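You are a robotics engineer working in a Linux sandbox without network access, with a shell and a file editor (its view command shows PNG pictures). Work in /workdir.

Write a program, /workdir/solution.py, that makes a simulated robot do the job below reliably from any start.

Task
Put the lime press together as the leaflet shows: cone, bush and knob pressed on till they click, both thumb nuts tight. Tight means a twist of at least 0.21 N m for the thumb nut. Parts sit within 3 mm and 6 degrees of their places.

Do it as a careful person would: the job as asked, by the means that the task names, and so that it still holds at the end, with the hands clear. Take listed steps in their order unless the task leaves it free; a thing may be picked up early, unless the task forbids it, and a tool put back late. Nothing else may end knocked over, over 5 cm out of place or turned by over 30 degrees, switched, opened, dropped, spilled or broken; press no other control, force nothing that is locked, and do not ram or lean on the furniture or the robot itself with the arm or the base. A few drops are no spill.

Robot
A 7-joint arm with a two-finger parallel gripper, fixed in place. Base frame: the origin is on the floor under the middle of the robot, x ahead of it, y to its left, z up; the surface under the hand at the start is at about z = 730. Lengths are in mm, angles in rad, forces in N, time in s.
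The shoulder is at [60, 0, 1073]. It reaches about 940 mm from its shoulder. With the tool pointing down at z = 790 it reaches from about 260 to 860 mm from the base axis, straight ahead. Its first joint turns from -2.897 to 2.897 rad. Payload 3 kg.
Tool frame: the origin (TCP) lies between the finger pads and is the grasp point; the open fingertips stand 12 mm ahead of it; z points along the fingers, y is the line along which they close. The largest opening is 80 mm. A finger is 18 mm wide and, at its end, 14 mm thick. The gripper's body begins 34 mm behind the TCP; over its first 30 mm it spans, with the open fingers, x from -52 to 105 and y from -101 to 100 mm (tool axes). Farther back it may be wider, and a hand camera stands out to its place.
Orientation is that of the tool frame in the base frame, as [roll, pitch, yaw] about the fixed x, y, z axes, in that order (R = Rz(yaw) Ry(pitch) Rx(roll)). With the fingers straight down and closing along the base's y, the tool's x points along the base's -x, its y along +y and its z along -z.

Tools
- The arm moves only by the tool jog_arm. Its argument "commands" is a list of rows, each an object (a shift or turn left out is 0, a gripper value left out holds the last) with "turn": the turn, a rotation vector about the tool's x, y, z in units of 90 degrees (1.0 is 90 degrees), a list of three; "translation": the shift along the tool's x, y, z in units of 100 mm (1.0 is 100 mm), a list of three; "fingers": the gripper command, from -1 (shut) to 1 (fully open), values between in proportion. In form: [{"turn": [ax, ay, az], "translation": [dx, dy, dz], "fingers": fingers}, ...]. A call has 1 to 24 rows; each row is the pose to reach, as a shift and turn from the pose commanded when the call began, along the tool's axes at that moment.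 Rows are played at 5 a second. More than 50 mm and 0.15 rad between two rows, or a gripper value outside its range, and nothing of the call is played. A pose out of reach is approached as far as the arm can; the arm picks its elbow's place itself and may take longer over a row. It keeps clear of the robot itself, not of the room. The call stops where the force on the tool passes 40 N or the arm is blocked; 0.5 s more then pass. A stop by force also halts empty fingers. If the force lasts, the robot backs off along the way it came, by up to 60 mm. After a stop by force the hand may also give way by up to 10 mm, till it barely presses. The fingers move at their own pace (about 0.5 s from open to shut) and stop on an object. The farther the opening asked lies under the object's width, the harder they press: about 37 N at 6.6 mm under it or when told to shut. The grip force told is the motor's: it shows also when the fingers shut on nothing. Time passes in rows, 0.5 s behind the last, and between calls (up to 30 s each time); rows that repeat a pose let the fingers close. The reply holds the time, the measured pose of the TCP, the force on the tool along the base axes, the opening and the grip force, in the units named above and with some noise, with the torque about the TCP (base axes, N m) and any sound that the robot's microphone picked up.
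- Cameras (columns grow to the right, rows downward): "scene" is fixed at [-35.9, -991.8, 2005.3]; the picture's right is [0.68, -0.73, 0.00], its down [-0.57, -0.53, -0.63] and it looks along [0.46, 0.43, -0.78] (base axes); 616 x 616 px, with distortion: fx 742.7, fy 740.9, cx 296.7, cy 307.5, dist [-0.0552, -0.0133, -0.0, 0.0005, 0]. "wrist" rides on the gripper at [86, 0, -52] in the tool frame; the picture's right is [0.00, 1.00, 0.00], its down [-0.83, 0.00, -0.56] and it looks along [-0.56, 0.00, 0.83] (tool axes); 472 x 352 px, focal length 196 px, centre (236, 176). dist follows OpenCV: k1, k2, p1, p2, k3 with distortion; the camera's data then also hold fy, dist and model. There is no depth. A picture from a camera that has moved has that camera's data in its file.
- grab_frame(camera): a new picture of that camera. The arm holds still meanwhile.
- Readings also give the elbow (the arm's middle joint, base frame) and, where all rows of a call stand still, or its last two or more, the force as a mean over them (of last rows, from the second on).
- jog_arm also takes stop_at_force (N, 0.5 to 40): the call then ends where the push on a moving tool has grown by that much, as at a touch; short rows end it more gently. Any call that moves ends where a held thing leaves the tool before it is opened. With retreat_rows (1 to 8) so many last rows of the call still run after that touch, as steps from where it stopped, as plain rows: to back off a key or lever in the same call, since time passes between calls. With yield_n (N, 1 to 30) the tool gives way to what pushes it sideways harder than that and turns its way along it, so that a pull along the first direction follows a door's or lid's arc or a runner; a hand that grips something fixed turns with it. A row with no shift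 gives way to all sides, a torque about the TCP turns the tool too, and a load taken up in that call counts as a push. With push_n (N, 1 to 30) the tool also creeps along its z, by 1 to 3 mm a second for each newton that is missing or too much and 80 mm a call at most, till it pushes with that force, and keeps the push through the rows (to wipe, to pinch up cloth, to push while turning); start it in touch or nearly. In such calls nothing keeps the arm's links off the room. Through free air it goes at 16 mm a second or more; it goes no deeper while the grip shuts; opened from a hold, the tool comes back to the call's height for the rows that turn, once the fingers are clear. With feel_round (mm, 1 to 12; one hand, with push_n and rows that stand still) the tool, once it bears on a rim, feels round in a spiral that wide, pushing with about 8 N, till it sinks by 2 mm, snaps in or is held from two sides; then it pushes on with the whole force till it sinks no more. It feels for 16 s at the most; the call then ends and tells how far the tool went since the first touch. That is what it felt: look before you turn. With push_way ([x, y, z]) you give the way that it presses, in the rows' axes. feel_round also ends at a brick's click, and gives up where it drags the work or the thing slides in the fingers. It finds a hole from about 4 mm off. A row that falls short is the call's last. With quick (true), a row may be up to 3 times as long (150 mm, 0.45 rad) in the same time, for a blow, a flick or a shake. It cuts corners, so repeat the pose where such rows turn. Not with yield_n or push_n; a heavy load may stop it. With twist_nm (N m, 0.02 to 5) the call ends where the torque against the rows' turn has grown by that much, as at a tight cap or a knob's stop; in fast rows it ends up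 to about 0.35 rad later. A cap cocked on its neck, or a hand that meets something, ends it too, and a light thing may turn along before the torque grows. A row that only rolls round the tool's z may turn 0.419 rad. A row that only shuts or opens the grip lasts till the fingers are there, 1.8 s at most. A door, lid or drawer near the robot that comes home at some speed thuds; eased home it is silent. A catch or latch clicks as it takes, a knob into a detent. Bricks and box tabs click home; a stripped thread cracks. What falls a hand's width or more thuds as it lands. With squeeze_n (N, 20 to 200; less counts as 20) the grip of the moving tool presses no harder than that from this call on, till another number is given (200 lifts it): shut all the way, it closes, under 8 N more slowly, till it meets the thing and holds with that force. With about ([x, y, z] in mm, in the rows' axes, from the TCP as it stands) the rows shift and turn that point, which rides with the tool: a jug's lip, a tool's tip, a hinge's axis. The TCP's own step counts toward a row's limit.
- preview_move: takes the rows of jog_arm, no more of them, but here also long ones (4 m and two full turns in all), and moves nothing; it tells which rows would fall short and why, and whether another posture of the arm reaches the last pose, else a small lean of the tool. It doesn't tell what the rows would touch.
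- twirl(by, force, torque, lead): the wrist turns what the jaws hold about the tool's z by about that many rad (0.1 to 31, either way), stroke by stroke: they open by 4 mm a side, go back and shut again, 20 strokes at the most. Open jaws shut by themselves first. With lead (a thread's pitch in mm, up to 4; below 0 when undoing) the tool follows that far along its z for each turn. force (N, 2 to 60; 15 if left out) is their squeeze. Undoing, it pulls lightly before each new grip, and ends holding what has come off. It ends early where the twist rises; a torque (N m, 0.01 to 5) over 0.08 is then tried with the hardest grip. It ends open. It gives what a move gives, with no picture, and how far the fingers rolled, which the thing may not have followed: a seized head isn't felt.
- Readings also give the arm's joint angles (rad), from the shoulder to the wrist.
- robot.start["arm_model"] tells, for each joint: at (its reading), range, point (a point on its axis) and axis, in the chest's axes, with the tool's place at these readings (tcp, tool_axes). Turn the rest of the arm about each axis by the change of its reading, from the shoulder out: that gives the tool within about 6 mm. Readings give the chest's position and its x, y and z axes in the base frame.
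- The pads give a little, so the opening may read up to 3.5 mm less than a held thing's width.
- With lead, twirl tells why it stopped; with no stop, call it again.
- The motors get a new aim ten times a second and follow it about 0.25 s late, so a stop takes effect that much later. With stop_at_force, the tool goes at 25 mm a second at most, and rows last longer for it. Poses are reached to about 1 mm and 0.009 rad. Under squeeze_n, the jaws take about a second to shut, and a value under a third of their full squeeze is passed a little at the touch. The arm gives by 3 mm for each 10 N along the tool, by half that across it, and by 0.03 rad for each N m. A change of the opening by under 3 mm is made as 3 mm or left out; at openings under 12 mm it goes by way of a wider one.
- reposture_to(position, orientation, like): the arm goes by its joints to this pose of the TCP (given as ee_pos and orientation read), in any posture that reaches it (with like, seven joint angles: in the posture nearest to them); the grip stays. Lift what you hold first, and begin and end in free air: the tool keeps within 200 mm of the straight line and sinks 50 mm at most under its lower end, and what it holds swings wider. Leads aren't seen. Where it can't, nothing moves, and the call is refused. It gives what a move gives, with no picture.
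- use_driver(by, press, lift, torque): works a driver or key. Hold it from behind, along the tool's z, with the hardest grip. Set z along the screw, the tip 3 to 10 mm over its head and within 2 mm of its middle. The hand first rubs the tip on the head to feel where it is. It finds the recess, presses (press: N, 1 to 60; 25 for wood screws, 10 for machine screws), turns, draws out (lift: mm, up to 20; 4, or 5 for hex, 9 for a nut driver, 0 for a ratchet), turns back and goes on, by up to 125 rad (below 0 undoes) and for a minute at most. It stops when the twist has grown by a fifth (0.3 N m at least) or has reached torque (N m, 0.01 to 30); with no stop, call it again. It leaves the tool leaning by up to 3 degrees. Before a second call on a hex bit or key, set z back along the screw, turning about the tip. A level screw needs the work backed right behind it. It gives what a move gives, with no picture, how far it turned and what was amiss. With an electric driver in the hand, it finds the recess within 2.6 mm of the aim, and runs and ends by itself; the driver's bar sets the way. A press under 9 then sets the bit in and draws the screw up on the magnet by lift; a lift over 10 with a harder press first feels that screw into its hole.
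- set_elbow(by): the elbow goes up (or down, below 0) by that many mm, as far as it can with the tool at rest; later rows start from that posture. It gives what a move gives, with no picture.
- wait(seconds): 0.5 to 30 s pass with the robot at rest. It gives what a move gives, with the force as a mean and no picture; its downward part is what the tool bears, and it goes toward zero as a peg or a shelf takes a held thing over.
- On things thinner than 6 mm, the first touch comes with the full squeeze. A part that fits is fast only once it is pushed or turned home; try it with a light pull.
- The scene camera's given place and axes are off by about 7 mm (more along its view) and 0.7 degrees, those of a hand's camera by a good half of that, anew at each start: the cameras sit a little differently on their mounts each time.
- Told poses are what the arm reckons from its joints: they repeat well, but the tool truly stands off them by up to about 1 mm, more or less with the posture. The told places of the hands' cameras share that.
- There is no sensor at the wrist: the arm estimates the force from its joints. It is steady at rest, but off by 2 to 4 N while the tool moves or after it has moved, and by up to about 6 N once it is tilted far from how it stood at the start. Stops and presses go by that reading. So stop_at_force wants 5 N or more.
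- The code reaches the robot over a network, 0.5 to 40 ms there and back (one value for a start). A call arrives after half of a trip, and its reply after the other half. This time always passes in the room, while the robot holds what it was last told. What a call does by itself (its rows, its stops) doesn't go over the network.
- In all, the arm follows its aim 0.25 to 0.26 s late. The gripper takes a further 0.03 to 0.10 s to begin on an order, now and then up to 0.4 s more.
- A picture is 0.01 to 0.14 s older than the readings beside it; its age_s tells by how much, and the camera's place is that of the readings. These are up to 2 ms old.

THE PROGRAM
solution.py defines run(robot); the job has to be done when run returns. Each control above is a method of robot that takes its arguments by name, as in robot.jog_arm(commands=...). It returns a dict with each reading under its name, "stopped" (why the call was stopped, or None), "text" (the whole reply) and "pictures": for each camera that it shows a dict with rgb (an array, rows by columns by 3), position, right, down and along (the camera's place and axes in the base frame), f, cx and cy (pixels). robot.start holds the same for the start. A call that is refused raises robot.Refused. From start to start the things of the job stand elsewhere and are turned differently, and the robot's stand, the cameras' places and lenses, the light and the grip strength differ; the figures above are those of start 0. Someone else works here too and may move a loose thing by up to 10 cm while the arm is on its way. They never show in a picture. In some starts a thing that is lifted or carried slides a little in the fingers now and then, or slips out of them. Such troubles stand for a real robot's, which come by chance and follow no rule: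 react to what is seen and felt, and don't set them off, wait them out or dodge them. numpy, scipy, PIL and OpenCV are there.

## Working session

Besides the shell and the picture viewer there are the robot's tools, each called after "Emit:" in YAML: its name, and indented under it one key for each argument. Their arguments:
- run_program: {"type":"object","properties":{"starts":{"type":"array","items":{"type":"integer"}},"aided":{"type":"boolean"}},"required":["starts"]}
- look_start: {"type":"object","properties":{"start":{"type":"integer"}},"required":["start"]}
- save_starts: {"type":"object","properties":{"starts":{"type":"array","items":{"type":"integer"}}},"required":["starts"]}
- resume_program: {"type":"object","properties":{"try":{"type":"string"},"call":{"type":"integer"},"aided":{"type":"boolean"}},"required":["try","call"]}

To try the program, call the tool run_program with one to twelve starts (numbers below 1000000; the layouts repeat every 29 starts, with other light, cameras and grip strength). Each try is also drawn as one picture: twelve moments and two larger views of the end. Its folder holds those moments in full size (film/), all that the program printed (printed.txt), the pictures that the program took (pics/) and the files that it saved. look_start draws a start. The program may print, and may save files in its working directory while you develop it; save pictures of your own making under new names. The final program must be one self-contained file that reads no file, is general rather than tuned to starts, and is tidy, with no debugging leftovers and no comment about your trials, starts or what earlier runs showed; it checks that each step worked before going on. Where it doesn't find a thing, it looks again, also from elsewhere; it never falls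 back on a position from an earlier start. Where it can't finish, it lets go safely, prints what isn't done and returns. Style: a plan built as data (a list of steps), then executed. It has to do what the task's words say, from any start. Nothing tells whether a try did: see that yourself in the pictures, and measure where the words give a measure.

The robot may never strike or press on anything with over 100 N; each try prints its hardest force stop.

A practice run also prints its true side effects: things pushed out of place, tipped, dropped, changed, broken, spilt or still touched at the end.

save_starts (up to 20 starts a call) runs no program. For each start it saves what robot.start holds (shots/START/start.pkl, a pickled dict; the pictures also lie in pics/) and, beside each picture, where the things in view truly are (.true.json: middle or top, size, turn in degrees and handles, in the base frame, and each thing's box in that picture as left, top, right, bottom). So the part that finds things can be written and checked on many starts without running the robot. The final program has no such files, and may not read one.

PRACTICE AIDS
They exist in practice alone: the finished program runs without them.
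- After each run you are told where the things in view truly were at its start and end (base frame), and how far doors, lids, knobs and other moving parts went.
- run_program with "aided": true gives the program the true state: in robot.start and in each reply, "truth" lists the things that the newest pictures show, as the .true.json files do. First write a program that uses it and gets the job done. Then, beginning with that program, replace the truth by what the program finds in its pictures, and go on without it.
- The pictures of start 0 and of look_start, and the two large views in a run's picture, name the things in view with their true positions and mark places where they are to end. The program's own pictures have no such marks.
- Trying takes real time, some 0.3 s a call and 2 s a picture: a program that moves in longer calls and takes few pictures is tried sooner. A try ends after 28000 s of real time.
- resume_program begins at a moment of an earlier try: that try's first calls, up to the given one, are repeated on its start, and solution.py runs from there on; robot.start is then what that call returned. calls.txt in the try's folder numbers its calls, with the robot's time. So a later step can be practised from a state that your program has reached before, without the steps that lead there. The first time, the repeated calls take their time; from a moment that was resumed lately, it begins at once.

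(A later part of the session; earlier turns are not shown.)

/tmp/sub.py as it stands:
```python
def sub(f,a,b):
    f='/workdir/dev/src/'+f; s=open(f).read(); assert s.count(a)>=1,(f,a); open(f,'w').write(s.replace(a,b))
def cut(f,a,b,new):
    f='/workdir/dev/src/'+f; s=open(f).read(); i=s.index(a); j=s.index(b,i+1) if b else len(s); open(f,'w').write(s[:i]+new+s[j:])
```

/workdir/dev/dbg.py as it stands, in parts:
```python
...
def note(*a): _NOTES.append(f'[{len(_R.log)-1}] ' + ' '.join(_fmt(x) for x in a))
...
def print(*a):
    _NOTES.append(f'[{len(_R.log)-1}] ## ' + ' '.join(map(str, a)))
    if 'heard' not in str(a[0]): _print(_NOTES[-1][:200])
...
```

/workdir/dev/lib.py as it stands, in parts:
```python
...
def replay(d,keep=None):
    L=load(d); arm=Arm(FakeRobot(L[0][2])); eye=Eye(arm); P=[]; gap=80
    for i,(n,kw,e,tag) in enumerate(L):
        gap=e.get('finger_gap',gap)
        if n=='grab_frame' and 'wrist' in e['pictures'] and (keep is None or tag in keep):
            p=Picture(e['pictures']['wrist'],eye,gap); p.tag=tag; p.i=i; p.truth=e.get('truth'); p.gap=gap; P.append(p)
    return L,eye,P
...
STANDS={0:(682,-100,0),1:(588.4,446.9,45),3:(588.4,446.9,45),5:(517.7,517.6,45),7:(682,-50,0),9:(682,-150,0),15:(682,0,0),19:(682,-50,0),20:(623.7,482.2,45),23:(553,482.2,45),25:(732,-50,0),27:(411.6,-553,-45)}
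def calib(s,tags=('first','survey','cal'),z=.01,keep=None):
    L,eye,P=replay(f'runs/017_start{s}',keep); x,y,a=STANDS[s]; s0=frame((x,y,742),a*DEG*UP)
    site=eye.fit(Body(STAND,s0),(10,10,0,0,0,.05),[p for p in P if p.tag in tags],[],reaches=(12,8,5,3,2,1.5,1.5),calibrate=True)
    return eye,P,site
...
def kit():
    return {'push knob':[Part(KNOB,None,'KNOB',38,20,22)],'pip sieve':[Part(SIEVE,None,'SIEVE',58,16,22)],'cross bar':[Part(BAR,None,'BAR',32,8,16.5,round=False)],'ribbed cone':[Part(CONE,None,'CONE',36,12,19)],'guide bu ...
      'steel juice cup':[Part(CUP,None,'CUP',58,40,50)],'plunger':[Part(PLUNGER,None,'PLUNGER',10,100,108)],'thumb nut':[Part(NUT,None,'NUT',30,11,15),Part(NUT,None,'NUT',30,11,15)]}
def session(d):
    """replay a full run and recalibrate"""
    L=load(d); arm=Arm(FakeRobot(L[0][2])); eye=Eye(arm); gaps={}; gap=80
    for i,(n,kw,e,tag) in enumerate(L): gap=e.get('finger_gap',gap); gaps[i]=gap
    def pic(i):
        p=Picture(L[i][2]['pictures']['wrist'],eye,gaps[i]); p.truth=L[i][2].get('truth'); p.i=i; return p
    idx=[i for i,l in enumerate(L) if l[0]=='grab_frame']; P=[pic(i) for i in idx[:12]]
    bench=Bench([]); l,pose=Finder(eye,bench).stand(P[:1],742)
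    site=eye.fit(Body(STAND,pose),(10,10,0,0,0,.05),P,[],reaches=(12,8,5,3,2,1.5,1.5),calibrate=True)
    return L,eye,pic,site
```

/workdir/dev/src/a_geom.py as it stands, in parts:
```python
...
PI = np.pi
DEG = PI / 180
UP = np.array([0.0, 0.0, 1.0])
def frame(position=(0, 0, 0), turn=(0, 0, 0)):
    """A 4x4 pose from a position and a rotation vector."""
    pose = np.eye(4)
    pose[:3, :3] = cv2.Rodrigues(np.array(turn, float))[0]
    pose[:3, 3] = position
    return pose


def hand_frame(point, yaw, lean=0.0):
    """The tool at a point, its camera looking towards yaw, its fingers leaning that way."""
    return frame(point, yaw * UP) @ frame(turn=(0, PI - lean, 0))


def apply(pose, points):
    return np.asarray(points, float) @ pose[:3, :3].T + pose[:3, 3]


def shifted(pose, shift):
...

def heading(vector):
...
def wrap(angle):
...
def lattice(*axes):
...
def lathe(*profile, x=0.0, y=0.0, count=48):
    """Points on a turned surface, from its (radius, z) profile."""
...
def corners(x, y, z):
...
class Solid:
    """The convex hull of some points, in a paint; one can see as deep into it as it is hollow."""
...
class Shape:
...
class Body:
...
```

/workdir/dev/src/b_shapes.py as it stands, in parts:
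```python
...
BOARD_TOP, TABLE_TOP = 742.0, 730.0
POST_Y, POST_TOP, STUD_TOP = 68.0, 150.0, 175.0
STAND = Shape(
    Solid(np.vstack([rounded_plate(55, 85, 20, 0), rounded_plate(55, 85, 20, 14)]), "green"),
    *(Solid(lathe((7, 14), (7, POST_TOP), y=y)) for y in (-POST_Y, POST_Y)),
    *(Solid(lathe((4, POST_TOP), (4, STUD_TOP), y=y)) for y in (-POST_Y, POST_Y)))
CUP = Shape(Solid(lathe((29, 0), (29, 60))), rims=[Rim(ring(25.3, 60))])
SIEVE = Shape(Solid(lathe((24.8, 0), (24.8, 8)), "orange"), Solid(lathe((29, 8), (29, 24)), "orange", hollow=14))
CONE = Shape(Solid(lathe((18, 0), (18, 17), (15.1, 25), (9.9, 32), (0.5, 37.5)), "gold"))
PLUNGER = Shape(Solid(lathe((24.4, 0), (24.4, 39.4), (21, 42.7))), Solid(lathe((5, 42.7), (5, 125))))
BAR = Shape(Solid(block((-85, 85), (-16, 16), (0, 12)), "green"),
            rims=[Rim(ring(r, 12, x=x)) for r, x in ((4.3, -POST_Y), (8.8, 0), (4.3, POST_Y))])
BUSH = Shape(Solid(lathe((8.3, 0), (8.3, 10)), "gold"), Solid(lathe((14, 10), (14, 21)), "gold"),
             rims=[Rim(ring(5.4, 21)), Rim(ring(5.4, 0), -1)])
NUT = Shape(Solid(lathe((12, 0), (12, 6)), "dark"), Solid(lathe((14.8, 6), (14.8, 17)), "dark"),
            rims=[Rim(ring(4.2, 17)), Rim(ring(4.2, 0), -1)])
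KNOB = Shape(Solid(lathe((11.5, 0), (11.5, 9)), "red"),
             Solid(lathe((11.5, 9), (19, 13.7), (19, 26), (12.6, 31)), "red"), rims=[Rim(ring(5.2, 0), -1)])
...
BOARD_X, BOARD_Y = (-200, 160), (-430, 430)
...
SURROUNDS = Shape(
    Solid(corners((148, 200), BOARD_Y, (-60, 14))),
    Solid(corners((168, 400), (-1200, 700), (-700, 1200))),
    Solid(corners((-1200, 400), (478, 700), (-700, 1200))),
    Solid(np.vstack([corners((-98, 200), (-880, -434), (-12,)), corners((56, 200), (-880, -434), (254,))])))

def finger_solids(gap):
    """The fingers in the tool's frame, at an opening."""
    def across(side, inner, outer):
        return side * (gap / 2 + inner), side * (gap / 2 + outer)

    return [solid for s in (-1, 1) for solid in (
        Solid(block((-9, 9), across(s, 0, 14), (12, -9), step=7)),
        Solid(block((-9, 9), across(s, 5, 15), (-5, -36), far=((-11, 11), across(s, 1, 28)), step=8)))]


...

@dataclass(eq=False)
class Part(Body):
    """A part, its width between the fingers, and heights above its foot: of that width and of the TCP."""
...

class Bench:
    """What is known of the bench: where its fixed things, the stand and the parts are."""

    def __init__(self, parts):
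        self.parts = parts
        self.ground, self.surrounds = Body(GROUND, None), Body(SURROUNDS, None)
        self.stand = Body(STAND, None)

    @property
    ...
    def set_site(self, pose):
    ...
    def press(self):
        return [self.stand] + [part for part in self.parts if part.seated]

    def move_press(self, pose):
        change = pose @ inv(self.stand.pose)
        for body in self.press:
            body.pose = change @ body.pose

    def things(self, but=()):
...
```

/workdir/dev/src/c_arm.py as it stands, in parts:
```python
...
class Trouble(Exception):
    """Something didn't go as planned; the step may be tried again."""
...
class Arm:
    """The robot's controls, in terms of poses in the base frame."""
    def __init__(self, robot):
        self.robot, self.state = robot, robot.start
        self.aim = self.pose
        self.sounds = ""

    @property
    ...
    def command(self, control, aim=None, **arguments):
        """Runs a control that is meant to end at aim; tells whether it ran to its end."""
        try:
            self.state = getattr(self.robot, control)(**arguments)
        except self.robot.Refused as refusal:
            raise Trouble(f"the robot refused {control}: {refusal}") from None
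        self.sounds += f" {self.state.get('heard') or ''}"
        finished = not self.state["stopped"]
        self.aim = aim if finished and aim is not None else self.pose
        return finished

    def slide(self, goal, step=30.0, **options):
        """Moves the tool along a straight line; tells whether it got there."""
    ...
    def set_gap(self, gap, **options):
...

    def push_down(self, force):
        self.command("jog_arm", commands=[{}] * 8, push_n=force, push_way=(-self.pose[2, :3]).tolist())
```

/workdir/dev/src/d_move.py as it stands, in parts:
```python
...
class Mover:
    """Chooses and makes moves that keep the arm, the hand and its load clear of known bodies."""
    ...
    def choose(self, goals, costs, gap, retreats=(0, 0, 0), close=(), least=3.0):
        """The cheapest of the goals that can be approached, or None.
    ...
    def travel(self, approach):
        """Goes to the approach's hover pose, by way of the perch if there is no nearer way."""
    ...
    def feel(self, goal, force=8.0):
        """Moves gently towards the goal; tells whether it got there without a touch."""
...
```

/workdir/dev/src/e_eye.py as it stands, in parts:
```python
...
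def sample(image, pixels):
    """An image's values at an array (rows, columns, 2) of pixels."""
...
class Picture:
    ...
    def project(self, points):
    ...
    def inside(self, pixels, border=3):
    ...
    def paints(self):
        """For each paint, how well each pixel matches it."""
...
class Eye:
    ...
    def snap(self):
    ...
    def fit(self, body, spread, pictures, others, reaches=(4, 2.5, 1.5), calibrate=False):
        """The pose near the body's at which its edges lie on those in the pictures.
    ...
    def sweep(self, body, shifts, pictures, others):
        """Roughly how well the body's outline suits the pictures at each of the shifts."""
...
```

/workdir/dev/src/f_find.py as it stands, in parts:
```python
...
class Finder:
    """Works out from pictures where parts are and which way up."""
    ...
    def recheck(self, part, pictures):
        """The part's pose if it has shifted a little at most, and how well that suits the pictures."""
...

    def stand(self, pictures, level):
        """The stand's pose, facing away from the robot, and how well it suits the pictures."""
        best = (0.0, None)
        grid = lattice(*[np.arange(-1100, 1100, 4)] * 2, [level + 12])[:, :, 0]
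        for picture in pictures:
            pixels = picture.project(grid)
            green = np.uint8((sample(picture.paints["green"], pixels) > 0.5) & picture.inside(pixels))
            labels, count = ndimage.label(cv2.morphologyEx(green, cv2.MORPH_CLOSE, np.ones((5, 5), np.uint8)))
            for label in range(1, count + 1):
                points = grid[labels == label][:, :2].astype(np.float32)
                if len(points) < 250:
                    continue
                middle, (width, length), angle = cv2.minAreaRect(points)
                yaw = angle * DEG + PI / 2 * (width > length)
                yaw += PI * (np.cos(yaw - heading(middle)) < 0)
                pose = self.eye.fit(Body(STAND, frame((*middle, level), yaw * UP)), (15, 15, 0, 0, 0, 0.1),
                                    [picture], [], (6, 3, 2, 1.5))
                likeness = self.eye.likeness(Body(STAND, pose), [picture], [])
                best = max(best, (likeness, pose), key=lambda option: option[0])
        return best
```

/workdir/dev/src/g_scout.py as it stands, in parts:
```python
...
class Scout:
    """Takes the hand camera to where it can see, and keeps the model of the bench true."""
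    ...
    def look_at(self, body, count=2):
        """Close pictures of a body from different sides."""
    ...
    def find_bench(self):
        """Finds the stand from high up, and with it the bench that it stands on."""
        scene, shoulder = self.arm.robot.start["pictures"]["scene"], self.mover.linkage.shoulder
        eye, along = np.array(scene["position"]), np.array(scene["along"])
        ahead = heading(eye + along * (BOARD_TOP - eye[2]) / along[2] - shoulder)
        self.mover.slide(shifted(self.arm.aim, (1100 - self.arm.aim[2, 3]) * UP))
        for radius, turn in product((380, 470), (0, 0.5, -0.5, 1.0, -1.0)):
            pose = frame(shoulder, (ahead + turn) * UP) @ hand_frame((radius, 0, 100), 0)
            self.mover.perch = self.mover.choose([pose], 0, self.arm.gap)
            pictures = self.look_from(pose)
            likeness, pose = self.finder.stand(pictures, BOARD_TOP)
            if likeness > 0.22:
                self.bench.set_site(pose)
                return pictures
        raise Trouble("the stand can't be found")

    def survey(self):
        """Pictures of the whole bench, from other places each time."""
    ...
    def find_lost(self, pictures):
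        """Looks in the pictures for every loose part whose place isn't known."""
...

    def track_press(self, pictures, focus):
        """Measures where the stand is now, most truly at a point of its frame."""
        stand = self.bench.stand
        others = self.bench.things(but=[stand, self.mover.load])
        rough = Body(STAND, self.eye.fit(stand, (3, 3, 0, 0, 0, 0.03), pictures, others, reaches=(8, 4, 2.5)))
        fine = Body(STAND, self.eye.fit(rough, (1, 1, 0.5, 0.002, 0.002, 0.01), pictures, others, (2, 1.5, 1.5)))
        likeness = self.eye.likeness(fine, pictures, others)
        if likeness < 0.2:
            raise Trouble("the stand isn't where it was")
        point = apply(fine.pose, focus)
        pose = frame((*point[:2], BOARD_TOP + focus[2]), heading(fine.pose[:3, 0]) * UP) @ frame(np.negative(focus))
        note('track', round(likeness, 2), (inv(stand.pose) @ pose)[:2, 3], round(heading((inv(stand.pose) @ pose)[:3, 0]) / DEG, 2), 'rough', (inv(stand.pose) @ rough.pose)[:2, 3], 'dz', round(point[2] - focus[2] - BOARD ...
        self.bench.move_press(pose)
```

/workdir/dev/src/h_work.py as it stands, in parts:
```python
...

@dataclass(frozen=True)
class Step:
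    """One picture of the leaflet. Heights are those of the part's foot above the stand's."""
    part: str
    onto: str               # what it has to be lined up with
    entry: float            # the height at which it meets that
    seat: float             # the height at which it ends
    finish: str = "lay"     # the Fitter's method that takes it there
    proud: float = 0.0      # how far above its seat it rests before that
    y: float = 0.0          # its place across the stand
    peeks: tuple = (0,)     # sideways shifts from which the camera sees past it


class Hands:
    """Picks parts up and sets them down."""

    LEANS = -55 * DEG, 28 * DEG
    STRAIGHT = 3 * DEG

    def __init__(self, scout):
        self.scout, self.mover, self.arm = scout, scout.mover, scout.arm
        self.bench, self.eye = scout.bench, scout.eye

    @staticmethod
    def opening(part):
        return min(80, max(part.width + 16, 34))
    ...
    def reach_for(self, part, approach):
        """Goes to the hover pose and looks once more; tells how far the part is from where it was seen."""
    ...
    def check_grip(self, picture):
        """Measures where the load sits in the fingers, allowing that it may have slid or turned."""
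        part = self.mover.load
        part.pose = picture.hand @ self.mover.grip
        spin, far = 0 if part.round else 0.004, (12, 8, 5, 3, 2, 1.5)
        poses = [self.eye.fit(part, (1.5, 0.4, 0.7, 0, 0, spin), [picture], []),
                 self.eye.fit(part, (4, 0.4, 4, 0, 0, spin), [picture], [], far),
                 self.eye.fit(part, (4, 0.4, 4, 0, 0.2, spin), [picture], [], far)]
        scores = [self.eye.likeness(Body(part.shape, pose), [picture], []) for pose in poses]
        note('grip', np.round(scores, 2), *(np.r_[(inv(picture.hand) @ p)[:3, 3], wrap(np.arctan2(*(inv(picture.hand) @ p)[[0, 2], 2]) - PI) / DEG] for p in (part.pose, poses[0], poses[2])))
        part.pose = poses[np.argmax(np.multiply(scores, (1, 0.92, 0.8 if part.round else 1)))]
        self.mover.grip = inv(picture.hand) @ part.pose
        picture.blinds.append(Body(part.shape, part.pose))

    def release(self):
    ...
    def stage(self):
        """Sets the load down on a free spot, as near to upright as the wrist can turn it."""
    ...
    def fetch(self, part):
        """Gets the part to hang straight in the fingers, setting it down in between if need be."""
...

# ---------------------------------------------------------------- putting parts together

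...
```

```bash
cd /workdir; cp -r dev/src dev/src_v1; cat > /tmp/e1.py <<'E'
exec(open('/workdir/dev/sub.py').read())
sub('b_shapes.py','''    Solid(corners((148, 200), BOARD_Y, (-60, 14))),
''','''    Solid(corners((148, 200), BOARD_Y, (-60, 14))),
    Solid(lathe((6, -60), (6, 18), x=-90, y=-260)),
''')
sub('b_shapes.py','''CUP = Shape(''','''STUD = Shape(Solid(lathe((4, POST_TOP), (4, STUD_TOP))))
CUP = Shape(''')
cut('b_shapes.py','@dataclass(eq=False)\nclass Part','class Bench','''@dataclass(frozen=True)
class Seat:
    """Where a part belongs. Heights are those of the part's foot above the stand's."""
    part: str
    onto: str               # what the part has to be lined up with
    entry: float            # the height at which it meets that
    height: float           # the height at which it ends
    proud: float = 0.0      # how far above that it rests till it is made fast
    y: float = 0.0          # its place across the stand
    peeks: tuple = (0,)     # sideways shifts from which the camera sees past it


@dataclass(eq=False)
class Part(Body):
    """A part of the kit. Its pose is None while it isn't known."""
    name: str
    width: float            # between the fingers
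    waist: float            # the height of that width above its foot
    hold: float             # the TCP's height above its foot in a straight grip
    round: bool = True
    seat: Seat = None
    fast: bool = False


''')
sub('b_shapes.py','for part in self.parts if part.seated]','for part in self.parts if part.seat]')
sub('b_shapes.py','''    def move_press(self, pose):''','''    def part_in(self, seat):
        return next((part for part in self.parts if part.seat is seat), None)

    def move_press(self, pose):''')

cut('f_find.py','    def stand(self',None,'''    def stand(self, pictures):
        """The stand's pose, facing away from the robot, and how well it suits the pictures."""
        grid = lattice(*[np.arange(-1100, 1100, 10)] * 2, [BOARD_TOP])[:, :, 0]
        views = [(picture, picture.project(grid + 14 * UP)) for picture in pictures]
        green = sum(sample(picture.paints["green"], pixels) * picture.inside(pixels) for picture, pixels in views)
        green = ndimage.gaussian_filter(green, 4)
        peaks = (green == ndimage.maximum_filter(green, 11)) & (green > 0.15)
        shifts = lattice(*[np.arange(-60, 61, 4)] * 2, [0]).reshape(-1, 3)
        starts = []
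        for spot, turn in product(grid[peaks][np.argsort(-green[peaks])[:3]], np.arange(-12, 12) * PI / 24):
            body = Body(STAND, frame(spot, (heading(spot) + turn) * UP))
            scores = self.eye.sweep(body, shifts, pictures, None)
            starts.append((scores.max(), shifted(body.pose, shifts[scores.argmax()])))
        best = (0.0, None)
        for _, pose in sorted(starts, key=lambda option: -option[0])[:5]:
            load = [Body(part.shape, pose @ inv(self.bench.stand.pose) @ part.pose) for part in self.bench.press[1:]]
            pose = self.eye.fit(Body(STAND, pose), (8, 8, 0, 0, 0, 0.1), pictures, load, (6, 3, 2, 1.5))
            best = max(best, (self.eye.likeness(Body(STAND, pose), pictures, load), pose), key=lambda option: option[0])
        return best


''')
sub('g_scout.py','self.finder.stand(pictures, BOARD_TOP)','self.finder.stand(pictures)')
sub('g_scout.py','''            if likeness > 0.22:
                self.bench.set_site(pose)''','''            note('bench', round(likeness, 2))
            if likeness > 0.22:
                self.bench.set_site(pose)''')
cut('g_scout.py','    def track_press',None,'''    def track_press(self, pictures, focus=(0, 0, 0)):
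        """Measures where the stand is now, most truly at a point of its frame."""
        stand = self.bench.stand
        others = self.bench.things(but=[stand, self.mover.load])
        rough = Body(STAND, self.eye.fit(stand, (6, 6, 0, 0, 0, 0.06), pictures, others, reaches=(12, 8, 4, 2.5)))
        fits = [Body(STAND, self.eye.fit(start, (0.8, 0.8, 0.5, 0.002, 0.002, 0.01), pictures, others, (2, 1.5, 1.5)))
                for start in (stand, rough)]
        scores = [self.eye.likeness(body, pictures, others) for body in fits]
        if max(scores) < 0.2:
            raise Trouble("the stand isn't where it was")
        best = fits[scores[1] > 1.15 * scores[0]].pose
        point = apply(best, focus)
        pose = frame((*point[:2], BOARD_TOP + focus[2]), heading(best[:3, 0]) * UP) @ frame(np.negative(focus))
        note('track', np.round(scores, 2), (inv(stand.pose) @ pose)[:2, 3], round(heading((inv(stand.pose) @ pose)[:3, 0]) / DEG, 2), 'rough', (inv(stand.pose) @ rough.pose)[:2, 3], pose[:2, 3]) if max(scores) < 0.35 or norm((pose - stand.pose)[:2, 3]) > 1.2 else None
        self.bench.move_press(pose)

    def take_stock(self):
        """Looks over the whole bench and finds whatever isn't where it was."""
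        pictures, stand = self.survey(), self.bench.stand
        likeness, pose = self.finder.stand(pictures)
        before = self.eye.likeness(stand, pictures, self.bench.press[1:])
        note('stock', round(before, 2), round(likeness, 2), None if pose is None else (inv(stand.pose) @ pose)[:2, 3])
        if likeness > max(0.22, 1.3 * before):
            self.bench.move_press(pose)
        for part in self.bench.things(but=[self.mover.load, *self.bench.press]):
            if self.finder.recheck(part, pictures)[0] < 0.15:
                part.pose = None
        self.find_lost(pictures)


''')
E
python3 /tmp/e1.py
python3 - <<'E'
s=open('/workdir/dev/src/h_work.py').read()
i=s.index('@dataclass(frozen=True)\nclass Step'); j=s.index('class Hands'); k=s.index('# ---------------------------------------------------------------- putting parts together')
open('/workdir/dev/src/h_hands.py','w').write(s[:i]+s[j:k])
E
rm dev/src/h_work.py dev/src/i_plan.py
cat > dev/src/i_fit.py <<'E'
# ---------------------------------------------------------------- putting parts together

class Fitter:
    """Carries out the steps of the leaflet: place, press and tighten."""

    NUDGES = ((0, 0), (0, 0), (1, 0), (-1, 0), (0, 1), (0, -1), (1.2, 1.2), (-1.2, -1.2), (1.2, -1.2), (-1.2, 1.2))
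    PUSHES = (14, 20, 25, 30, 30)
    TWIST, PITCH = 0.4, 1.25

    def __init__(self, hands):
        self.hands, self.scout, self.mover = hands, hands.scout, hands.mover
        self.arm, self.bench, self.eye = hands.arm, hands.bench, hands.eye

    def over(self, seat, height, spin=0.0):
        """The pose of a part at a height over its seat."""
        return self.bench.stand.pose @ frame((0, seat.y, height), spin * UP)

    def height(self):
        """How high the load's foot is above the stand's."""
        return (self.arm.pose @ self.mover.grip)[2, 3] - BOARD_TOP

    def line_up(self, seat):
        """Brings the load over its seat; tells its spin there and how low the hand can take it."""
        part, grip = self.mover.load, self.mover.grip
        spins = np.arange(24) * PI / 12 if part.round else (PI / 2, -PI / 2)
        options = list(product(seat.height + seat.proud + np.arange(13), spins))
        goals = [self.over(seat, *option) @ inv(grip) for option in options]
        costs = [0.3 * (height - seat.height) for height, _ in options]
        rises = [(max(seat.entry + 22, 130) - height) * UP for height, _ in options]
        approach = self.mover.choose(goals, costs, min(80, part.width + 12), rises, close=self.bench.press)
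        if approach is None:
            raise Trouble(f"the {part.name} can't be seated with this grip")
        self.mover.travel(approach)
        lowest = inv(self.bench.stand.pose) @ approach.goal @ grip
        note('line up', round(heading(lowest[:3, 0]) / DEG), 'drop', round(lowest[2, 3] - seat.height - seat.proud), 'cost', round(approach.cost, 2))
        return heading(lowest[:3, 0]), lowest[2, 3]

    def measure(self, seat):
        """Measures the load and the press in the same pictures; tells how far off the seat's axis to aim."""
        hover, pictures = self.arm.aim, []
        for side in seat.peeks:
            self.mover.slide(hover @ frame((0, side, 0)))
            pictures.append(self.eye.snap())
            self.hands.check_grip(pictures[-1])
        self.mover.slide(hover)
        self.scout.track_press(pictures, (0, seat.y, seat.height))
        if seat.onto == "stand":
            return np.zeros(3)
        mate = next((part for part in self.bench.press[1:] if part.name == seat.onto), Body(STUD, self.over(seat, 0)))
        others = [part for part in self.bench.press[1:] if part is not mate]
        pose = self.eye.fit(mate, (0.8, 0.8, 0, 0.004, 0.004, 0), pictures, others, (4, 2.5, 1.5))
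        note('mate', round(self.eye.likeness(Body(mate.shape, pose), pictures, others), 2), (pose - mate.pose)[:2, 3])
        along = (BOARD_TOP + seat.entry - pose[2, 3]) / pose[2, 2]
        return apply(pose, along * UP) - self.over(seat, seat.entry)[:3, 3]

    def insert(self, seat):
        """Lowers the load to its seat, lifting it clear and aiming anew wherever it is held up."""
        spin, lowest = self.line_up(seat)

        def hand(height, shift):
            return shifted(self.over(seat, height, spin), shift) @ inv(self.mover.grip)

        if self.height() > seat.entry + 30:
            self.mover.slide(hand(seat.entry + 22, self.measure(seat)))
        for nudge in self.NUDGES:
            nudge = self.arm.pose[:3, :2] @ nudge * (1, 1, 0)
            aside = self.measure(seat) + nudge
            self.mover.slide(hand(seat.entry + 6, aside))
            if self.mover.feel(hand(max(seat.entry - 10, lowest), aside)) and seat.entry - 10 > lowest:
                self.mover.feel(hand(lowest, nudge))
            note('insert', aside[:2], 'short by', round(self.height() - lowest, 1), self.arm.state['contact_force'])
            if self.height() < lowest + 2.5:
                return
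            self.mover.slide(shifted(self.arm.aim, (seat.entry + 22 - self.height()) * UP), step=9)
        raise Trouble(f"the {seat.part} doesn't go into its place")

    def sits(self, part, height):
        """Tells by sight whether the part sits level at a height over its seat."""
        seat = part.seat
        spin = heading((inv(self.bench.stand.pose) @ part.pose)[:3, 0])
        part.pose = self.over(seat, height, spin)
        pictures = self.scout.look_at(part)
        self.scout.track_press(pictures, (0, seat.y, height))
        others, play = self.bench.things(but=[part]), 0 if part.round else 0.02
        level, free = (Body(part.shape, self.eye.fit(part, spread, pictures, others, (6, 4, 2.5, 1.5)))
                       for spread in ((1, 1, 0, 0, 0, play), (3, 3, 3, 0.06, 0.06, play)))
        scores = [self.eye.likeness(body, pictures, others) for body in (level, free)]
        note('sits', part.name, np.round(scores, 2), level.middle - part.middle, free.middle - part.middle, free)
        sits = scores[0] > max(0.25, 0.65 * scores[1]) and norm(level.middle - part.middle) < 3
        part.pose = (level if sits else free).pose
        return sits

    def place(self, seat):
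        """Puts the nearest loose part of its kind into the seat."""
        loose = [part for part in self.bench.parts if part.name == seat.part and not part.seat]
        part = min(loose, key=lambda part: np.inf if part.pose is None else
                   norm(part.middle - self.over(seat, 0)[:3, 3]))
        self.hands.fetch(part)
        self.insert(seat)
        self.hands.release()
        part.seat = seat
        self.mover.slide(shifted(self.arm.aim, 45 * UP))
        if not self.sits(part, seat.height + seat.proud):
            part.seat = None
            raise Trouble(f"the {part.name} doesn't sit in its place")

    def come_down_on(self, part, height, gap):
        """Lowers the upright hand till its TCP is on a seated part's axis, at a height above its foot."""
        goals = [hand_frame(part.pose[:3, 3] + (height + 2) * UP, yaw) for yaw in np.arange(24) * PI / 12]
        approach = self.mover.choose(goals, 0, gap, 45 * UP, close=self.bench.press)
        if approach is None:
            raise Trouble(f"the {part.name} can't be reached")
        goal = shifted(approach.goal, self.hands.reach_for(part, approach) - 2 * UP)
        self.arm.set_gap(gap)
        self.mover.slide(shifted(goal, 20 * UP))
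        self.mover.feel(goal)
        if self.arm.pose[2, 3] > goal[2, 3] + 4:
            raise Trouble(f"the fingers met something on the way to the {part.name}")

    def press(self, seat):
        """Presses on the part till it clicks, with a fingertip either side of the rod where that stands out."""
        part = self.bench.part_in(seat)
        top = part.shape.points[:, 2].max()
        self.come_down_on(part, top + FINGERTIP, 15 if seat.height + top < seat.entry else 0)
        for force in self.PUSHES:
            part.fast = part.fast or self.arm.push_down(force)
        note('pressed', self.arm.pose[2, 3], self.arm.state['contact_force'], part.fast)
        part.seat = seat if part.fast else None
        self.mover.slide(shifted(self.arm.aim, 45 * UP))
        if not part.fast:
            raise Trouble(f"the {part.name} didn't click")
        part.pose = shifted(part.pose, -seat.proud * UP)
        note('after', self.sits(part, seat.height))

    def tighten(self, seat):
        """Runs the nut down its stud till the twist shows that it is tight."""
        part = self.bench.part_in(seat)
        self.come_down_on(part, part.hold, part.width + 10)
        for _ in range(5):
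            self.arm.command("twirl", by=12, force=15, torque=self.TWIST, lead=self.PITCH)
            note('twirl', self.arm.pose[:3, 3], self.arm.state['stopped'], self.arm.state.get('fingers rolled'), self.arm.state['contact_force'])
            if self.arm.state["stopped"]:
                break
        tight = "torque" in (self.arm.state["stopped"] or "")
        self.arm.set_gap(part.width + 12)
        self.mover.slide(shifted(self.arm.aim, 45 * UP))
        part.fast = self.sits(part, seat.height) and tight
        if not part.fast:
            raise Trouble(f"the {part.name} isn't tight")

    def is_done(self, action, seat):
        part = self.bench.part_in(seat)
        return part is not None and (action == "place" or part.fast)

    def recover(self):
        """Gets the hand clear and empty after trouble, and looks how things stand."""
        if not self.mover.load and self.arm.gap > 4:
            self.arm.set_gap(self.arm.gap + 8 * (self.arm.state["grasp_force"] > 5))
        self.mover.feel(shifted(self.arm.aim, 30 * (UP if self.mover.load else -self.arm.aim[:3, 2])), 15)
        if self.mover.load:
            self.hands.stage()
        if self.bench.site is not None:
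            self.scout.take_stock()


E
cat > dev/src/j_plan.py <<'E'
# ---------------------------------------------------------------- the plan

KIT = (
    dict(name="cup", shape=CUP, width=58, waist=40, hold=46),
    dict(name="sieve", shape=SIEVE, width=58, waist=16, hold=21.8),
    dict(name="cone", shape=CONE, width=36, waist=11, hold=17),
    dict(name="plunger", shape=PLUNGER, width=10, waist=90, hold=104),
    dict(name="cross bar", shape=BAR, width=32, waist=8, hold=13.2, round=False),
    dict(name="bush", shape=BUSH, width=28, waist=15.5, hold=23),
    dict(name="thumb nut", shape=NUT, width=29.6, waist=11.5, hold=14.5),
    dict(name="thumb nut", shape=NUT, width=29.6, waist=11.5, hold=14.5),
    dict(name="knob", shape=KNOB, width=38, waist=20, hold=21),
)

IN_RING = Seat("cup", onto="stand", entry=22, height=14)
ON_CUP = Seat("sieve", onto="cup", entry=74, height=66)
IN_SIEVE = Seat("cone", onto="sieve", entry=92, height=80, proud=1)
ON_CONE = Seat("plunger", onto="cone", entry=116, height=80)
ON_POSTS = Seat("cross bar", onto="stand", entry=205, height=150, peeks=(-45, 45))
IN_BAR = Seat("bush", onto="plunger", entry=205, height=152, proud=1)
RIGHT_STUD = Seat("thumb nut", onto="stud", entry=175, height=162, proud=7, y=-POST_Y)
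LEFT_STUD = Seat("thumb nut", onto="stud", entry=175, height=162, proud=7, y=POST_Y)
ON_ROD = Seat("knob", onto="plunger", entry=205, height=195, proud=1.5)

PLAN = (
    ("place", IN_RING),
    ("place", ON_CUP),
    ("place", IN_SIEVE),
    ("press", IN_SIEVE),
    ("place", ON_CONE),
    ("place", ON_POSTS),
    ("place", IN_BAR),
    ("press", IN_BAR),
    ("place", RIGHT_STUD),
    ("tighten", RIGHT_STUD),
    ("place", LEFT_STUD),
    ("tighten", LEFT_STUD),
    ("place", ON_ROD),
    ("press", ON_ROD),
)

TRIES = 8


def attempt(action, *arguments):
    """Runs an action; tells whether it went without trouble."""
    try:
        action(*arguments)
    except Trouble as trouble:
        print(f"Trouble: {trouble}")
        return False
    return True


def run(robot):
    mover = Mover(Arm(robot), Bench([Part(pose=None, **entry) for entry in KIT]))
    scout = Scout(mover)
    fitter = Fitter(Hands(scout))
    tries, left = dict.fromkeys(PLAN, 0), list(PLAN)
    if any(attempt(scout.begin) for _ in range(3)):
        while left and tries[left[0]] < TRIES:
            action, seat = left[0]
            tries[action, seat] += 1
            if not attempt(getattr(fitter, action), seat):
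                any(attempt(fitter.recover) for _ in range(3))
            left = [step for step in PLAN if not fitter.is_done(*step)]
        attempt(mover.travel, mover.perch)
    for action, seat in left:
        print(f"Not done: {action} the {seat.part}")
    if not left:
        print("The lime press is put together.")
E
cat > /tmp/e2.py <<'E'
exec(open('/workdir/dev/sub.py').read())
sub('b_shapes.py','''def finger_solids(gap):''','''FINGERTIP = 12.0


def finger_solids(gap):''')
sub('b_shapes.py','(12, -9), step=7','(FINGERTIP, -9), step=7')
sub('c_arm.py','''        self.sounds = ""
''','')
sub('c_arm.py','''        self.sounds += f" {self.state.get('heard') or ''}"
''','')
sub('c_arm.py','''    def push_down(self, force):
        self.command("jog_arm", commands=[{}] * 8, push_n=force, push_way=(-self.pose[2, :3]).tolist())
''','''    def push_down(self, force):
        """Pushes with the force for a moment; tells whether something clicked home."""
        self.command("jog_arm", commands=[{}] * 8, push_n=force, push_way=(-self.pose[2, :3]).tolist())
        return any(sound in str(self.state.get("heard")) for sound in ("snap", "click"))
''')
cut('h_hands.py','        spin, far = 0 if','        self.mover.grip = inv(picture.hand) @ part.pose','''        spin, far = 0 if part.round else 0.004, (10, 6, 4, 2.5, 1.5)
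        slack = np.ptp(part.shape.points[:, 2]) - part.hold + FINGERTIP
        guesses = [(1, 0, (1.5, 0.4, 0.7, 0, 0, spin), (4, 2.5, 1.5)), (0.8, 0, (4, 0.4, 4, 0, 0.2, spin), far)]
        guesses += [(0.9, slid, (3, 0.4, 4, 0, 0.02, spin), far) for slid in np.arange(0, slack, 7)]
        fits = [Body(part.shape, self.eye.fit(Body(part.shape, shifted(part.pose, -slid * UP)), spread, [picture], [], reaches))
                for _, slid, spread, reaches in guesses]
        scores = [guess[0] * self.eye.likeness(body, [picture], []) for guess, body in zip(guesses, fits)]
        note('grip', np.round(scores, 2), *(np.r_[(inv(picture.hand) @ p)[:3, 3], wrap(np.arctan2(*(inv(picture.hand) @ p)[[0, 2], 2]) - PI) / DEG] for p in (part.pose, fits[np.argmax(scores)].pose))) if np.argmax(scores) or max(scores) < 0.45 else None
        part.pose = fits[np.argmax(scores)].pose
''')
E
python3 /tmp/e2.py; sed -i 's/Finder(eye,bench).stand(P\[:1\],742)/Finder(eye,bench).stand(P[:1])/' dev/lib.py; ./build.sh
cat > /tmp/t6.py <<'E'
exec(open('/workdir/dev/lib.py').read())
for s in (0,1,3,5,7,9,15,19,20,23,25,27):
    L,eye,P=replay(f'runs/017_start{s}',('first',)); t=time.time(); l,pose=Finder(eye,Bench([])).stand(P[:1]); print(s,round(l,2),pose[:2,3]-STANDS[s][:2],round(heading(pose[:3,0])/DEG-STANDS[s][2],1),round(time.time()-t,1))
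E
python3 /tmp/t6.py
```

```text
1571 solution.py
0 0.67 [-6.61 -4.77] 0.1 0.6
1 0.73 [4.78 0.43] -0.6 0.3
3 0.45 [-0.3  -7.58] -1.6 0.5
5 0.58 [-8.21 -9.11] 2.4 0.2
7 0.73 [-0.49  3.95] -0.3 0.5
9 0.56 [-5.65  0.69] -0.5 0.2
15 0.72 [-3.24 -4.07] 0.3 0.5
19 0.77 [ 3.84 -4.73] 0.3 0.5
20 0.68 [-6.81  0.95] -0.8 0.3
23 0.77 [-5.41  1.83] -0.4 0.2
25 0.67 [-6.65  3.21] -0.1 0.5
27 0.69 [ 4.49 -7.59] -1.0 0.5
```

Emit:
run_program:
  starts: [13,20]
  aided: true

```text
start 13: the program ran to its end; ended at 825 s after 340 calls; force stops 0; side effects: none; picture: runs/023_start13/film.png
truly, at the start (base frame, mm): steel juice cup middle [698.0, 226.0, 772.0], turned 148.0 degrees; pip sieve middle [488.0, 30.0, 754.0], turned -144.0 degrees; plunger middle [682.0, 360.0, 804.0], turned 157.0 degrees; cross bar middle [723.0, -197.0, 748.0], turned -32.0 degrees; ribbed cone middle [615.0, 254.0, 760.0], turned -25.0 degrees; guide bush middle [544.0, -124.0, 752.0], turned 105.0 degrees; thumb nut middle [620.0, 119.0, 750.0], turned -54.0 degrees; thumb nut middle [704.0, -348.0, 750.0], turned -168.0 degrees; push knob middle [567.0, -315.0, 757.0], turned -115.0 degrees; press stand middle [682.0, 0.0, 829.0], turned -90.0 degrees; white board middle [662.0, 0.0, 742.0], turned -90.0 degrees
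truly, at the end (base frame, mm): steel juice cup middle [682.0, 0.0, 786.0], turned 148.0 degrees; pip sieve middle [682.0, -1.0, 820.0], turned -99.0 degrees; plunger middle [683.0, 0.0, 884.0], turned 127.0 degrees; cross bar middle [683.0, 0.0, 898.0], turned -90.0 degrees; guide bush middle [683.0, 0.0, 905.0], turned 45.0 degrees; thumb nut middle [682.0, -68.0, 912.0], turned -115.0 degrees; thumb nut middle [681.0, 68.0, 912.0], turned 155.0 degrees; push knob middle [683.0, 0.0, 952.0], turned -85.0 degrees
[340] ## The lime press is put together.

start 20: the program ran to its end; ended at 1050 s after 519 calls; force stops 0; side effects: none; picture: runs/023_start20/film.png
truly, at the start (base frame, mm): steel juice cup middle [403.0, 796.0, 772.0], turned 173.0 degrees; pip sieve middle [534.0, 385.0, 754.0], turned -110.0 degrees; plunger middle [462.0, 693.0, 804.0], turned -30.0 degrees; cross bar middle [843.0, 362.0, 748.0], turned -45.0 degrees; ribbed cone middle [302.0, 668.0, 760.0], turned 49.0 degrees; guide bush middle [797.0, 250.0, 752.0], turned 13.0 degrees; thumb nut middle [819.0, 184.0, 750.0], turned -20.0 degrees; thumb nut middle [771.0, 310.0, 750.0], turned 143.0 degrees; push knob middle [680.0, 227.0, 757.0], turned -125.0 degrees
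truly, at the end (base frame, mm): steel juice cup middle [367.0, 494.0, 771.0], turned -91.0 degrees; pip sieve middle [534.0, 385.0, 754.0], turned -110.0 degrees; plunger middle [462.0, 693.0, 804.0], turned -30.0 degrees; cross bar middle [843.0, 362.0, 748.0], turned -45.0 degrees; ribbed cone middle [302.0, 668.0, 760.0], turned 49.0 degrees; guide bush middle [797.0, 250.0, 752.0], turned 13.0 degrees; thumb nut middle [819.0, 184.0, 750.0], turned -20.0 degrees; thumb nut middle [771.0, 310.0, 750.0], turned 143.0 degrees; push knob middle [680.0, 227.0, 757.0], turned -125.0 degrees
[42] ##   [42] STOPPED jog_arm: stopped in row 7: the held thing left the tool; the commanded pose is now the measured one F=[-0.7, 0.8, 0.0] p=[390.5, 500.8, 845.6]
[42] ## Trouble: a move ended early: stopped in row 7: the held thing left the tool; the commanded pose is now the measured one
[45] ## Trouble: the cup slipped out of the fingers
[68] ##   [68] STOPPED reposture_to: the held thing left the tool; the commanded pose is now the measured one F=[1.1, -3.7, -0.1] p=[391.8, 478.1, 844.4]
[68] ## Trouble: the cup slipped out of the fingers
[197] ## Trouble: the cup can't be gripped upright
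[326] ## Trouble: the cup can't be gripped upright
[370] ##   [370] STOPPED reposture_to: the held thing left the tool; the commanded pose is now the measured one F=[0.1, -0.4, 0.9] p=[358.5, 478.5, 839.6]
[370] ## Trouble: the cup slipped out of the fingers
[414] ##   [414] STOPPED reposture_to: the held thing left the tool; the commanded pose is now the measured one F=[2.1, -2.3, -2.5] p=[366.7, 498.6, 867.4]
[414] ## Trouble: the cup slipped out of the fingers
[482] ##   [482] STOPPED reposture_to: the held thing left the tool; the commanded pose is now the measured one F=[-0.9, 1.0, 1.1] p=[373.0, 491.6, 860.6]
[482] ## Trouble: the cup slipped out of the fingers
[511] ## Trouble: the cup can't be found
[519] ## Not done: place the cup
[519] ## Not done: place the sieve
[519] ## Not done: place the cone
[519] ## Not done: press the cone
[519] ## Not done: place the plunger
[519] ## Not done: place the cross bar
[519] ## Not done: place the bush
[519] ## Not done: press the bush
[519] ## Not done: place the thumb nut
[519] ## Not done: tighten the thumb nut
[519] ## Not done: place the thumb nut
[519] ## Not done: tighten the thumb nut
[519] ## Not done: place the knob
[519] ## Not done: press the knob
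```

```bash
cd /workdir; cut -c1-190 runs/023_start13/notes.txt | grep -v -e ' find ' -e ' gap ' -e 'hover' -e inspect; echo; cut -c1-170 runs/023_start20/notes.txt | grep -v ' find ' | head -60
```

```text
[3] bench 0.69
[39] line up 45 drop 0 cost 0.02
[44] insert [0. 0.] short by -0.2 [1.1, 0.3, 0.8]
[53] sits cup [0.65 0.67] [ 0.34 -0.45  0.  ] [ 0.43 -0.38  0.14] [682.   -0.2 786.1] t1 (true [683.0, 0.0, 786.0] t0)
[68] line up 45 drop 0 cost 0.19
[69] mate 0.48 [-1.16 -1.01]
[71] mate 0.46 [-0.8  -0.87]
[73] insert [-1.1  -1.59] short by 1.1 [1.6, 2.2, 5.1]
[80] sits sieve [0.81 0.81] [-0.66 -0.67  0.  ] [-0.66 -0.68 -0.05] [681.   -0.6 819.9] t1 (true [682.0, -1.0, 820.0] t0)
[96] line up 60 drop 6 cost 2.57
[97] mate 0.8 [ 0.02 -0.42]
[99] mate 0.81 [ 0.1  -0.25]
[101] insert [-0.56 -0.92] short by -0.2 [-1.3, 0.1, 2.3]
[107] sits cone [0.63 0.69] [-0.94 -1.09  0.  ] [-0.31 -0.62  1.68] [681.3  -0.5 843.4] t8 (true [682.0, -1.0, 841.0] t0)
[115] ##   [115] heard snap in jog_arm
[115] pressed 870.0 [-4.6, 0.8, 19.1] True
[120] sits cone [0.6  0.67] [-0.62 -0.73  0.  ] [-0.4  -0.53  1.53] [681.4  -0.5 842.3] t6 (true [682.0, -1.0, 840.0] t0)
[120] after True
[135] line up -75 drop 0 cost 0.02
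[136] mate 0.73 [0.56 0.36]
[139] insert [-0.07 -0.37] short by 1.0 [-0.2, 0.1, 3.8]
[146] sits plunger [0.71 0.71] [ 0.45 -0.54  0.  ] [ 0.49 -0.52 -0.01] [681.8  -0.3 884.5] t0 (true [682.0, -1.0, 884.0] t0)
[163] line up -90 drop 9 cost 3.21
[171] insert [0. 0.] short by 0.2 [0.7, 0.7, 0.3]
[177] sits cross bar [0.62 0.62] [-0.22 -0.11  0.  ] [-0.31 -0.11  0.28] [680.9  -0.2 898.3] t0 (true [682.0, 0.0, 898.0] t0)
[192] line up 90 drop 0 cost 0.62
[193] mate 0.79 [ 0.28 -0.04]
[196] insert [ 0.51 -0.51] short by 0.8 [-0.9, 0.4, 1.7]
[203] sits bush [0.61 0.63] [0.05 0.59 0.  ] [0.08 0.36 0.59] [681.6   0.4 906.1] t1 (true [682.0, 0.0, 906.0] t0)
[212] ##   [212] heard snap in jog_arm
[212] pressed 927.3 [-5.3, 2.3, 21.9] True
[218] sits bush [0.67 0.59] [0.71 0.47 0.  ] [0.74 0.35 0.41] [682.5   0.4 904.9] t1 (true [683.0, 0.0, 905.0] t0)
[218] after True
[232] grip [0.23 0.18 0.2  0.03 0.03] [ 0.07 -0.   14.13  0.  ] [-0.53  0.18 14.07  0.  ]
[236] line up -90 drop 0 cost 2.13
[237] grip [0.33 0.28 0.3  0.14 0.01] [-0.53  0.18 14.07  0.  ] [ 1.02  0.22 13.25  0.  ]
[237] mate 0.78 [-0.01 -0.25]
[239] insert [-0.   -0.27] short by 1.5 [0.9, 0.4, 3.5]
[245] sits thumb nut [0.51 0.53] [-0.28 -0.31  0.  ] [-0.5  -0.04  0.71] [681.  -67.9 920.2] t2 (true [682.0, -68.0, 920.0] t0)
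[252] twirl [681.4 -68.7 922.4] None 12.008 [0.6, 1.8, -0.1]
[253] twirl [681.5 -69.  920.1] None 12.008 [-0.1, 1.2, -0.8]
[254] twirl [681.4 -69.  916.8] None 12.008 [0.9, 1.2, 1.4]
[255] twirl [681.5 -69.4 916.6] the twist at the wrist rose to the torque asked for 2.409 [-1.2, 2.5, 1.2]
[261] sits thumb nut [0.55 0.56] [-0.05 -0.43  0.  ] [-0.01 -0.41  0.08] [681.3 -68.5 912.6] t1 (true [682.0, -69.0, 912.0] t0)
[272] grip [0.34 0.24 0.29 0.02 0.02] [-0.    0.   14.16 -0.11] [-1.22  0.32 14.11 -0.11]
[276] line up -90 drop 0 cost 2.15
[277] track [0.33 0.3 ] [-0.37 -0.89] 0.14 rough [-0.47 -3.56] [681.1   -1.01]
[277] mate 0.74 [0.17 0.48]
[279] insert [0.19 0.5 ] short by 1.2 [2.5, -1.1, 5.0]
[285] sits thumb nut [0.59 0.61] [0.27 0.34 0.  ] [-0.02  0.27  0.84] [681.2  67.4 920.3] t0 (true [682.0, 68.0, 920.0] t0)
[292] twirl [681.3  67.6 923.1] None 12.008 [-0.2, 1.9, 0.3]
[293] twirl [681.5  66.9 920.8] None 12.008 [-1.5, 0.8, 1.5]
[294] twirl [681.6  67.  918.3] None 12.008 [-0.2, 0.7, 1.8]
[295] twirl [681.2  67.3 917.6] the twist at the wrist rose to the torque asked for 2.007 [1.1, 1.1, 0.9]
[301] sits thumb nut [0.61 0.63] [0.54 0.4  0.  ] [0.72 0.49 0.1 ] [681.3  67.7 912.6] t3 (true [681.0, 68.0, 912.0] t0)
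[317] line up 75 drop 0 cost 0.47
[318] mate 0.71 [-0.26  0.28]
[320] insert [ 0.68 -0.28] short by 0.8 [1.9, 1.2, 3.2]
[326] sits knob [0.75 0.84] [ 0.69 -0.09  0.  ] [ 0.66 -0.02 -0.88] [681.4  -0.2 953.1] t2 (true [682.0, 0.0, 954.0] t0)
[334] ##   [334] heard snap in jog_arm
[334] pressed 979.8 [-2.7, 0.3, 21.0] True
[339] sits knob [0.8  0.83] [ 0.8  -0.34  0.  ] [ 0.76 -0.34 -0.41] [681.8  -0.6 952.1] t1 (true [683.0, 0.0, 952.0] t0)
[339] after True
[340] ## The lime press is put together.
cpu 103 pics 94 calls 341

[3] bench 0.7
[31] inspect cup 0.62 [404.2 795.2 773. ] t0 (true [403.0, 796.0, 772.0] t0)
[34] hover 0.58 [-0.44 -2.27  0.  ] cost 2.35 lean 28
[37] gap 57.1
[38] grip [0.69 0.62 0.7  0.4  0.36 0.33] [21.4  -0.   40.98 28.02] [19.03 -0.57 41.67 27.18]
[40] stage [390.47 500.69 788.19] cost 1.08 tilt 0
[42] ##   [42] STOPPED jog_arm: stopped in row 7: the held thing left the tool; the commanded pose is now the measured one F=[-0.7, 0.8, 0.0] p=[390.5, 500.8, 845.6]
[42] ## Trouble: a move ended early: stopped in row 7: the held thing left the tool; the commanded pose is now the measured one
[44] grip [0.16 0.17 0.19 0.24 0.19 0.15] [18.4  -0.35 41.91 27.18] [21.9  -1.01 46.72 28.05]
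[44] stage [389.81 500.83 794.03] cost 0.75 tilt 0
[45] ## Trouble: the cup slipped out of the fingers
[52] stock 0.71 0.72 [-0.31  0.12]
[56] inspect cup 0.61 [432.  434.6 771.6] t90 (true [431.0, 436.0, 771.0] t90)
[60] hover 0.62 [-0.13  1.25 -0.03] cost 2.58 lean 63
[63] gap 57.1
[66] stage [391.5  502.87 787.82] cost 0.73 tilt 0
[68] ##   [68] STOPPED reposture_to: the held thing left the tool; the commanded pose is now the measured one F=[1.1, -3.7, -0.1] p=[391.8, 478.1, 844.4]
[68] ## Trouble: the cup slipped out of the fingers
[75] stock 0.79 0.8 [ 0.03 -0.29]
[79] inspect cup 0.7 [418.2 468.9 771.8] t180 (true [417.0, 470.0, 772.0] t180)
[82] hover 0.61 [ 0.05 -0.26  0.  ] cost 17.32 lean 7
[85] gap 57.4
[86] grip [0.67 0.62 0.69 0.51 0.39 0.3 ] [  -4.05    0.    -28.92 -173.12] [  -5.49   -0.68  -31.12 -172.45]
[88] stage [392.47 502.76 778.21] cost 6.59 tilt 102
[99] inspect cup 0.61 [396.  505.5 771.2] t89 (true [395.0, 506.0, 771.0] t90)
[103] hover 0.58 [-1.19  0.32 -0.17] cost 2.38 lean 63
[106] gap 57.8
[109] stage [390.58 503.98 787.9 ] cost 0.66 tilt 0
[119] inspect cup 0.7 [391.3 504.9 771.5] t180 (true [391.0, 505.0, 772.0] t180)
[122] hover 0.65 [-0.31  0.02  0.  ] cost 17.32 lean 7
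[125] gap 57.4
[128] stage [392.04 502.71 776.86] cost 6.56 tilt 102
[139] inspect cup 0.62 [397.3 504.8 771.2] t90 (true [397.0, 506.0, 771.0] t90)
[144] hover 0.54 [-1.94 -0.11 -0.47] cost 2.39 lean 63
[147] gap 56.8
[150] stage [390.12 503.66 789.36] cost 0.66 tilt 0
[160] inspect cup 0.67 [390.7 503.3 771.7] t180 (true [390.0, 504.0, 772.0] t180)
[163] hover 0.68 [0.29 0.24 0.  ] cost 17.32 lean 7
[166] gap 57.8
[169] stage [391.93 502.74 777.67] cost 6.56 tilt 102
[180] inspect cup 0.62 [394.9 504.3 771.5] t91 (true [393.0, 505.0, 771.0] t90)
[185] hover 0.56 [-1.59  0.54 -0.76] cost 2.39 lean 63
[188] gap 57.8
[191] stage [390.82 504.45 788.14] cost 0.66 tilt 0
[197] ## Trouble: the cup can't be gripped upright
[205] stock 0.73 0.74 [ 0.16 -0.25]
[209] inspect cup 0.7 [390.7 503.2 771.8] t180 (true [390.0, 504.0, 772.0] t180)
[212] hover 0.67 [-0.67  0.31  0.  ] cost 17.32 lean 7
[215] gap 57.1
[218] stage [391.93 502.7  777.23] cost 6.56 tilt 102
[229] inspect cup 0.62 [396.6 500.7 771.4] t90 (true [396.0, 501.0, 771.0] t90)
[234] hover 0.57 [-1.46  0.09 -0.29] cost 2.39 lean 63
[237] gap 57.1
[240] stage [390.44 504.05 787.94] cost 0.66 tilt 0
[250] inspect cup 0.68 [391.3 503.7 771.7] t180 (true [391.0, 505.0, 772.0] t180)
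[253] hover 0.67 [-0.46  0.66  0.  ] cost 17.32 lean 7
[256] gap 57.4
[259] stage [391.68 502.7  776.87] cost 6.56 tilt 102
[270] inspect cup 0.63 [394.  501.5 771. ] t90 (true [393.0, 502.0, 770.0] t90)
[274] hover 0.57 [-1.35  0.51 -0.15] cost 2.39 lean 63
```

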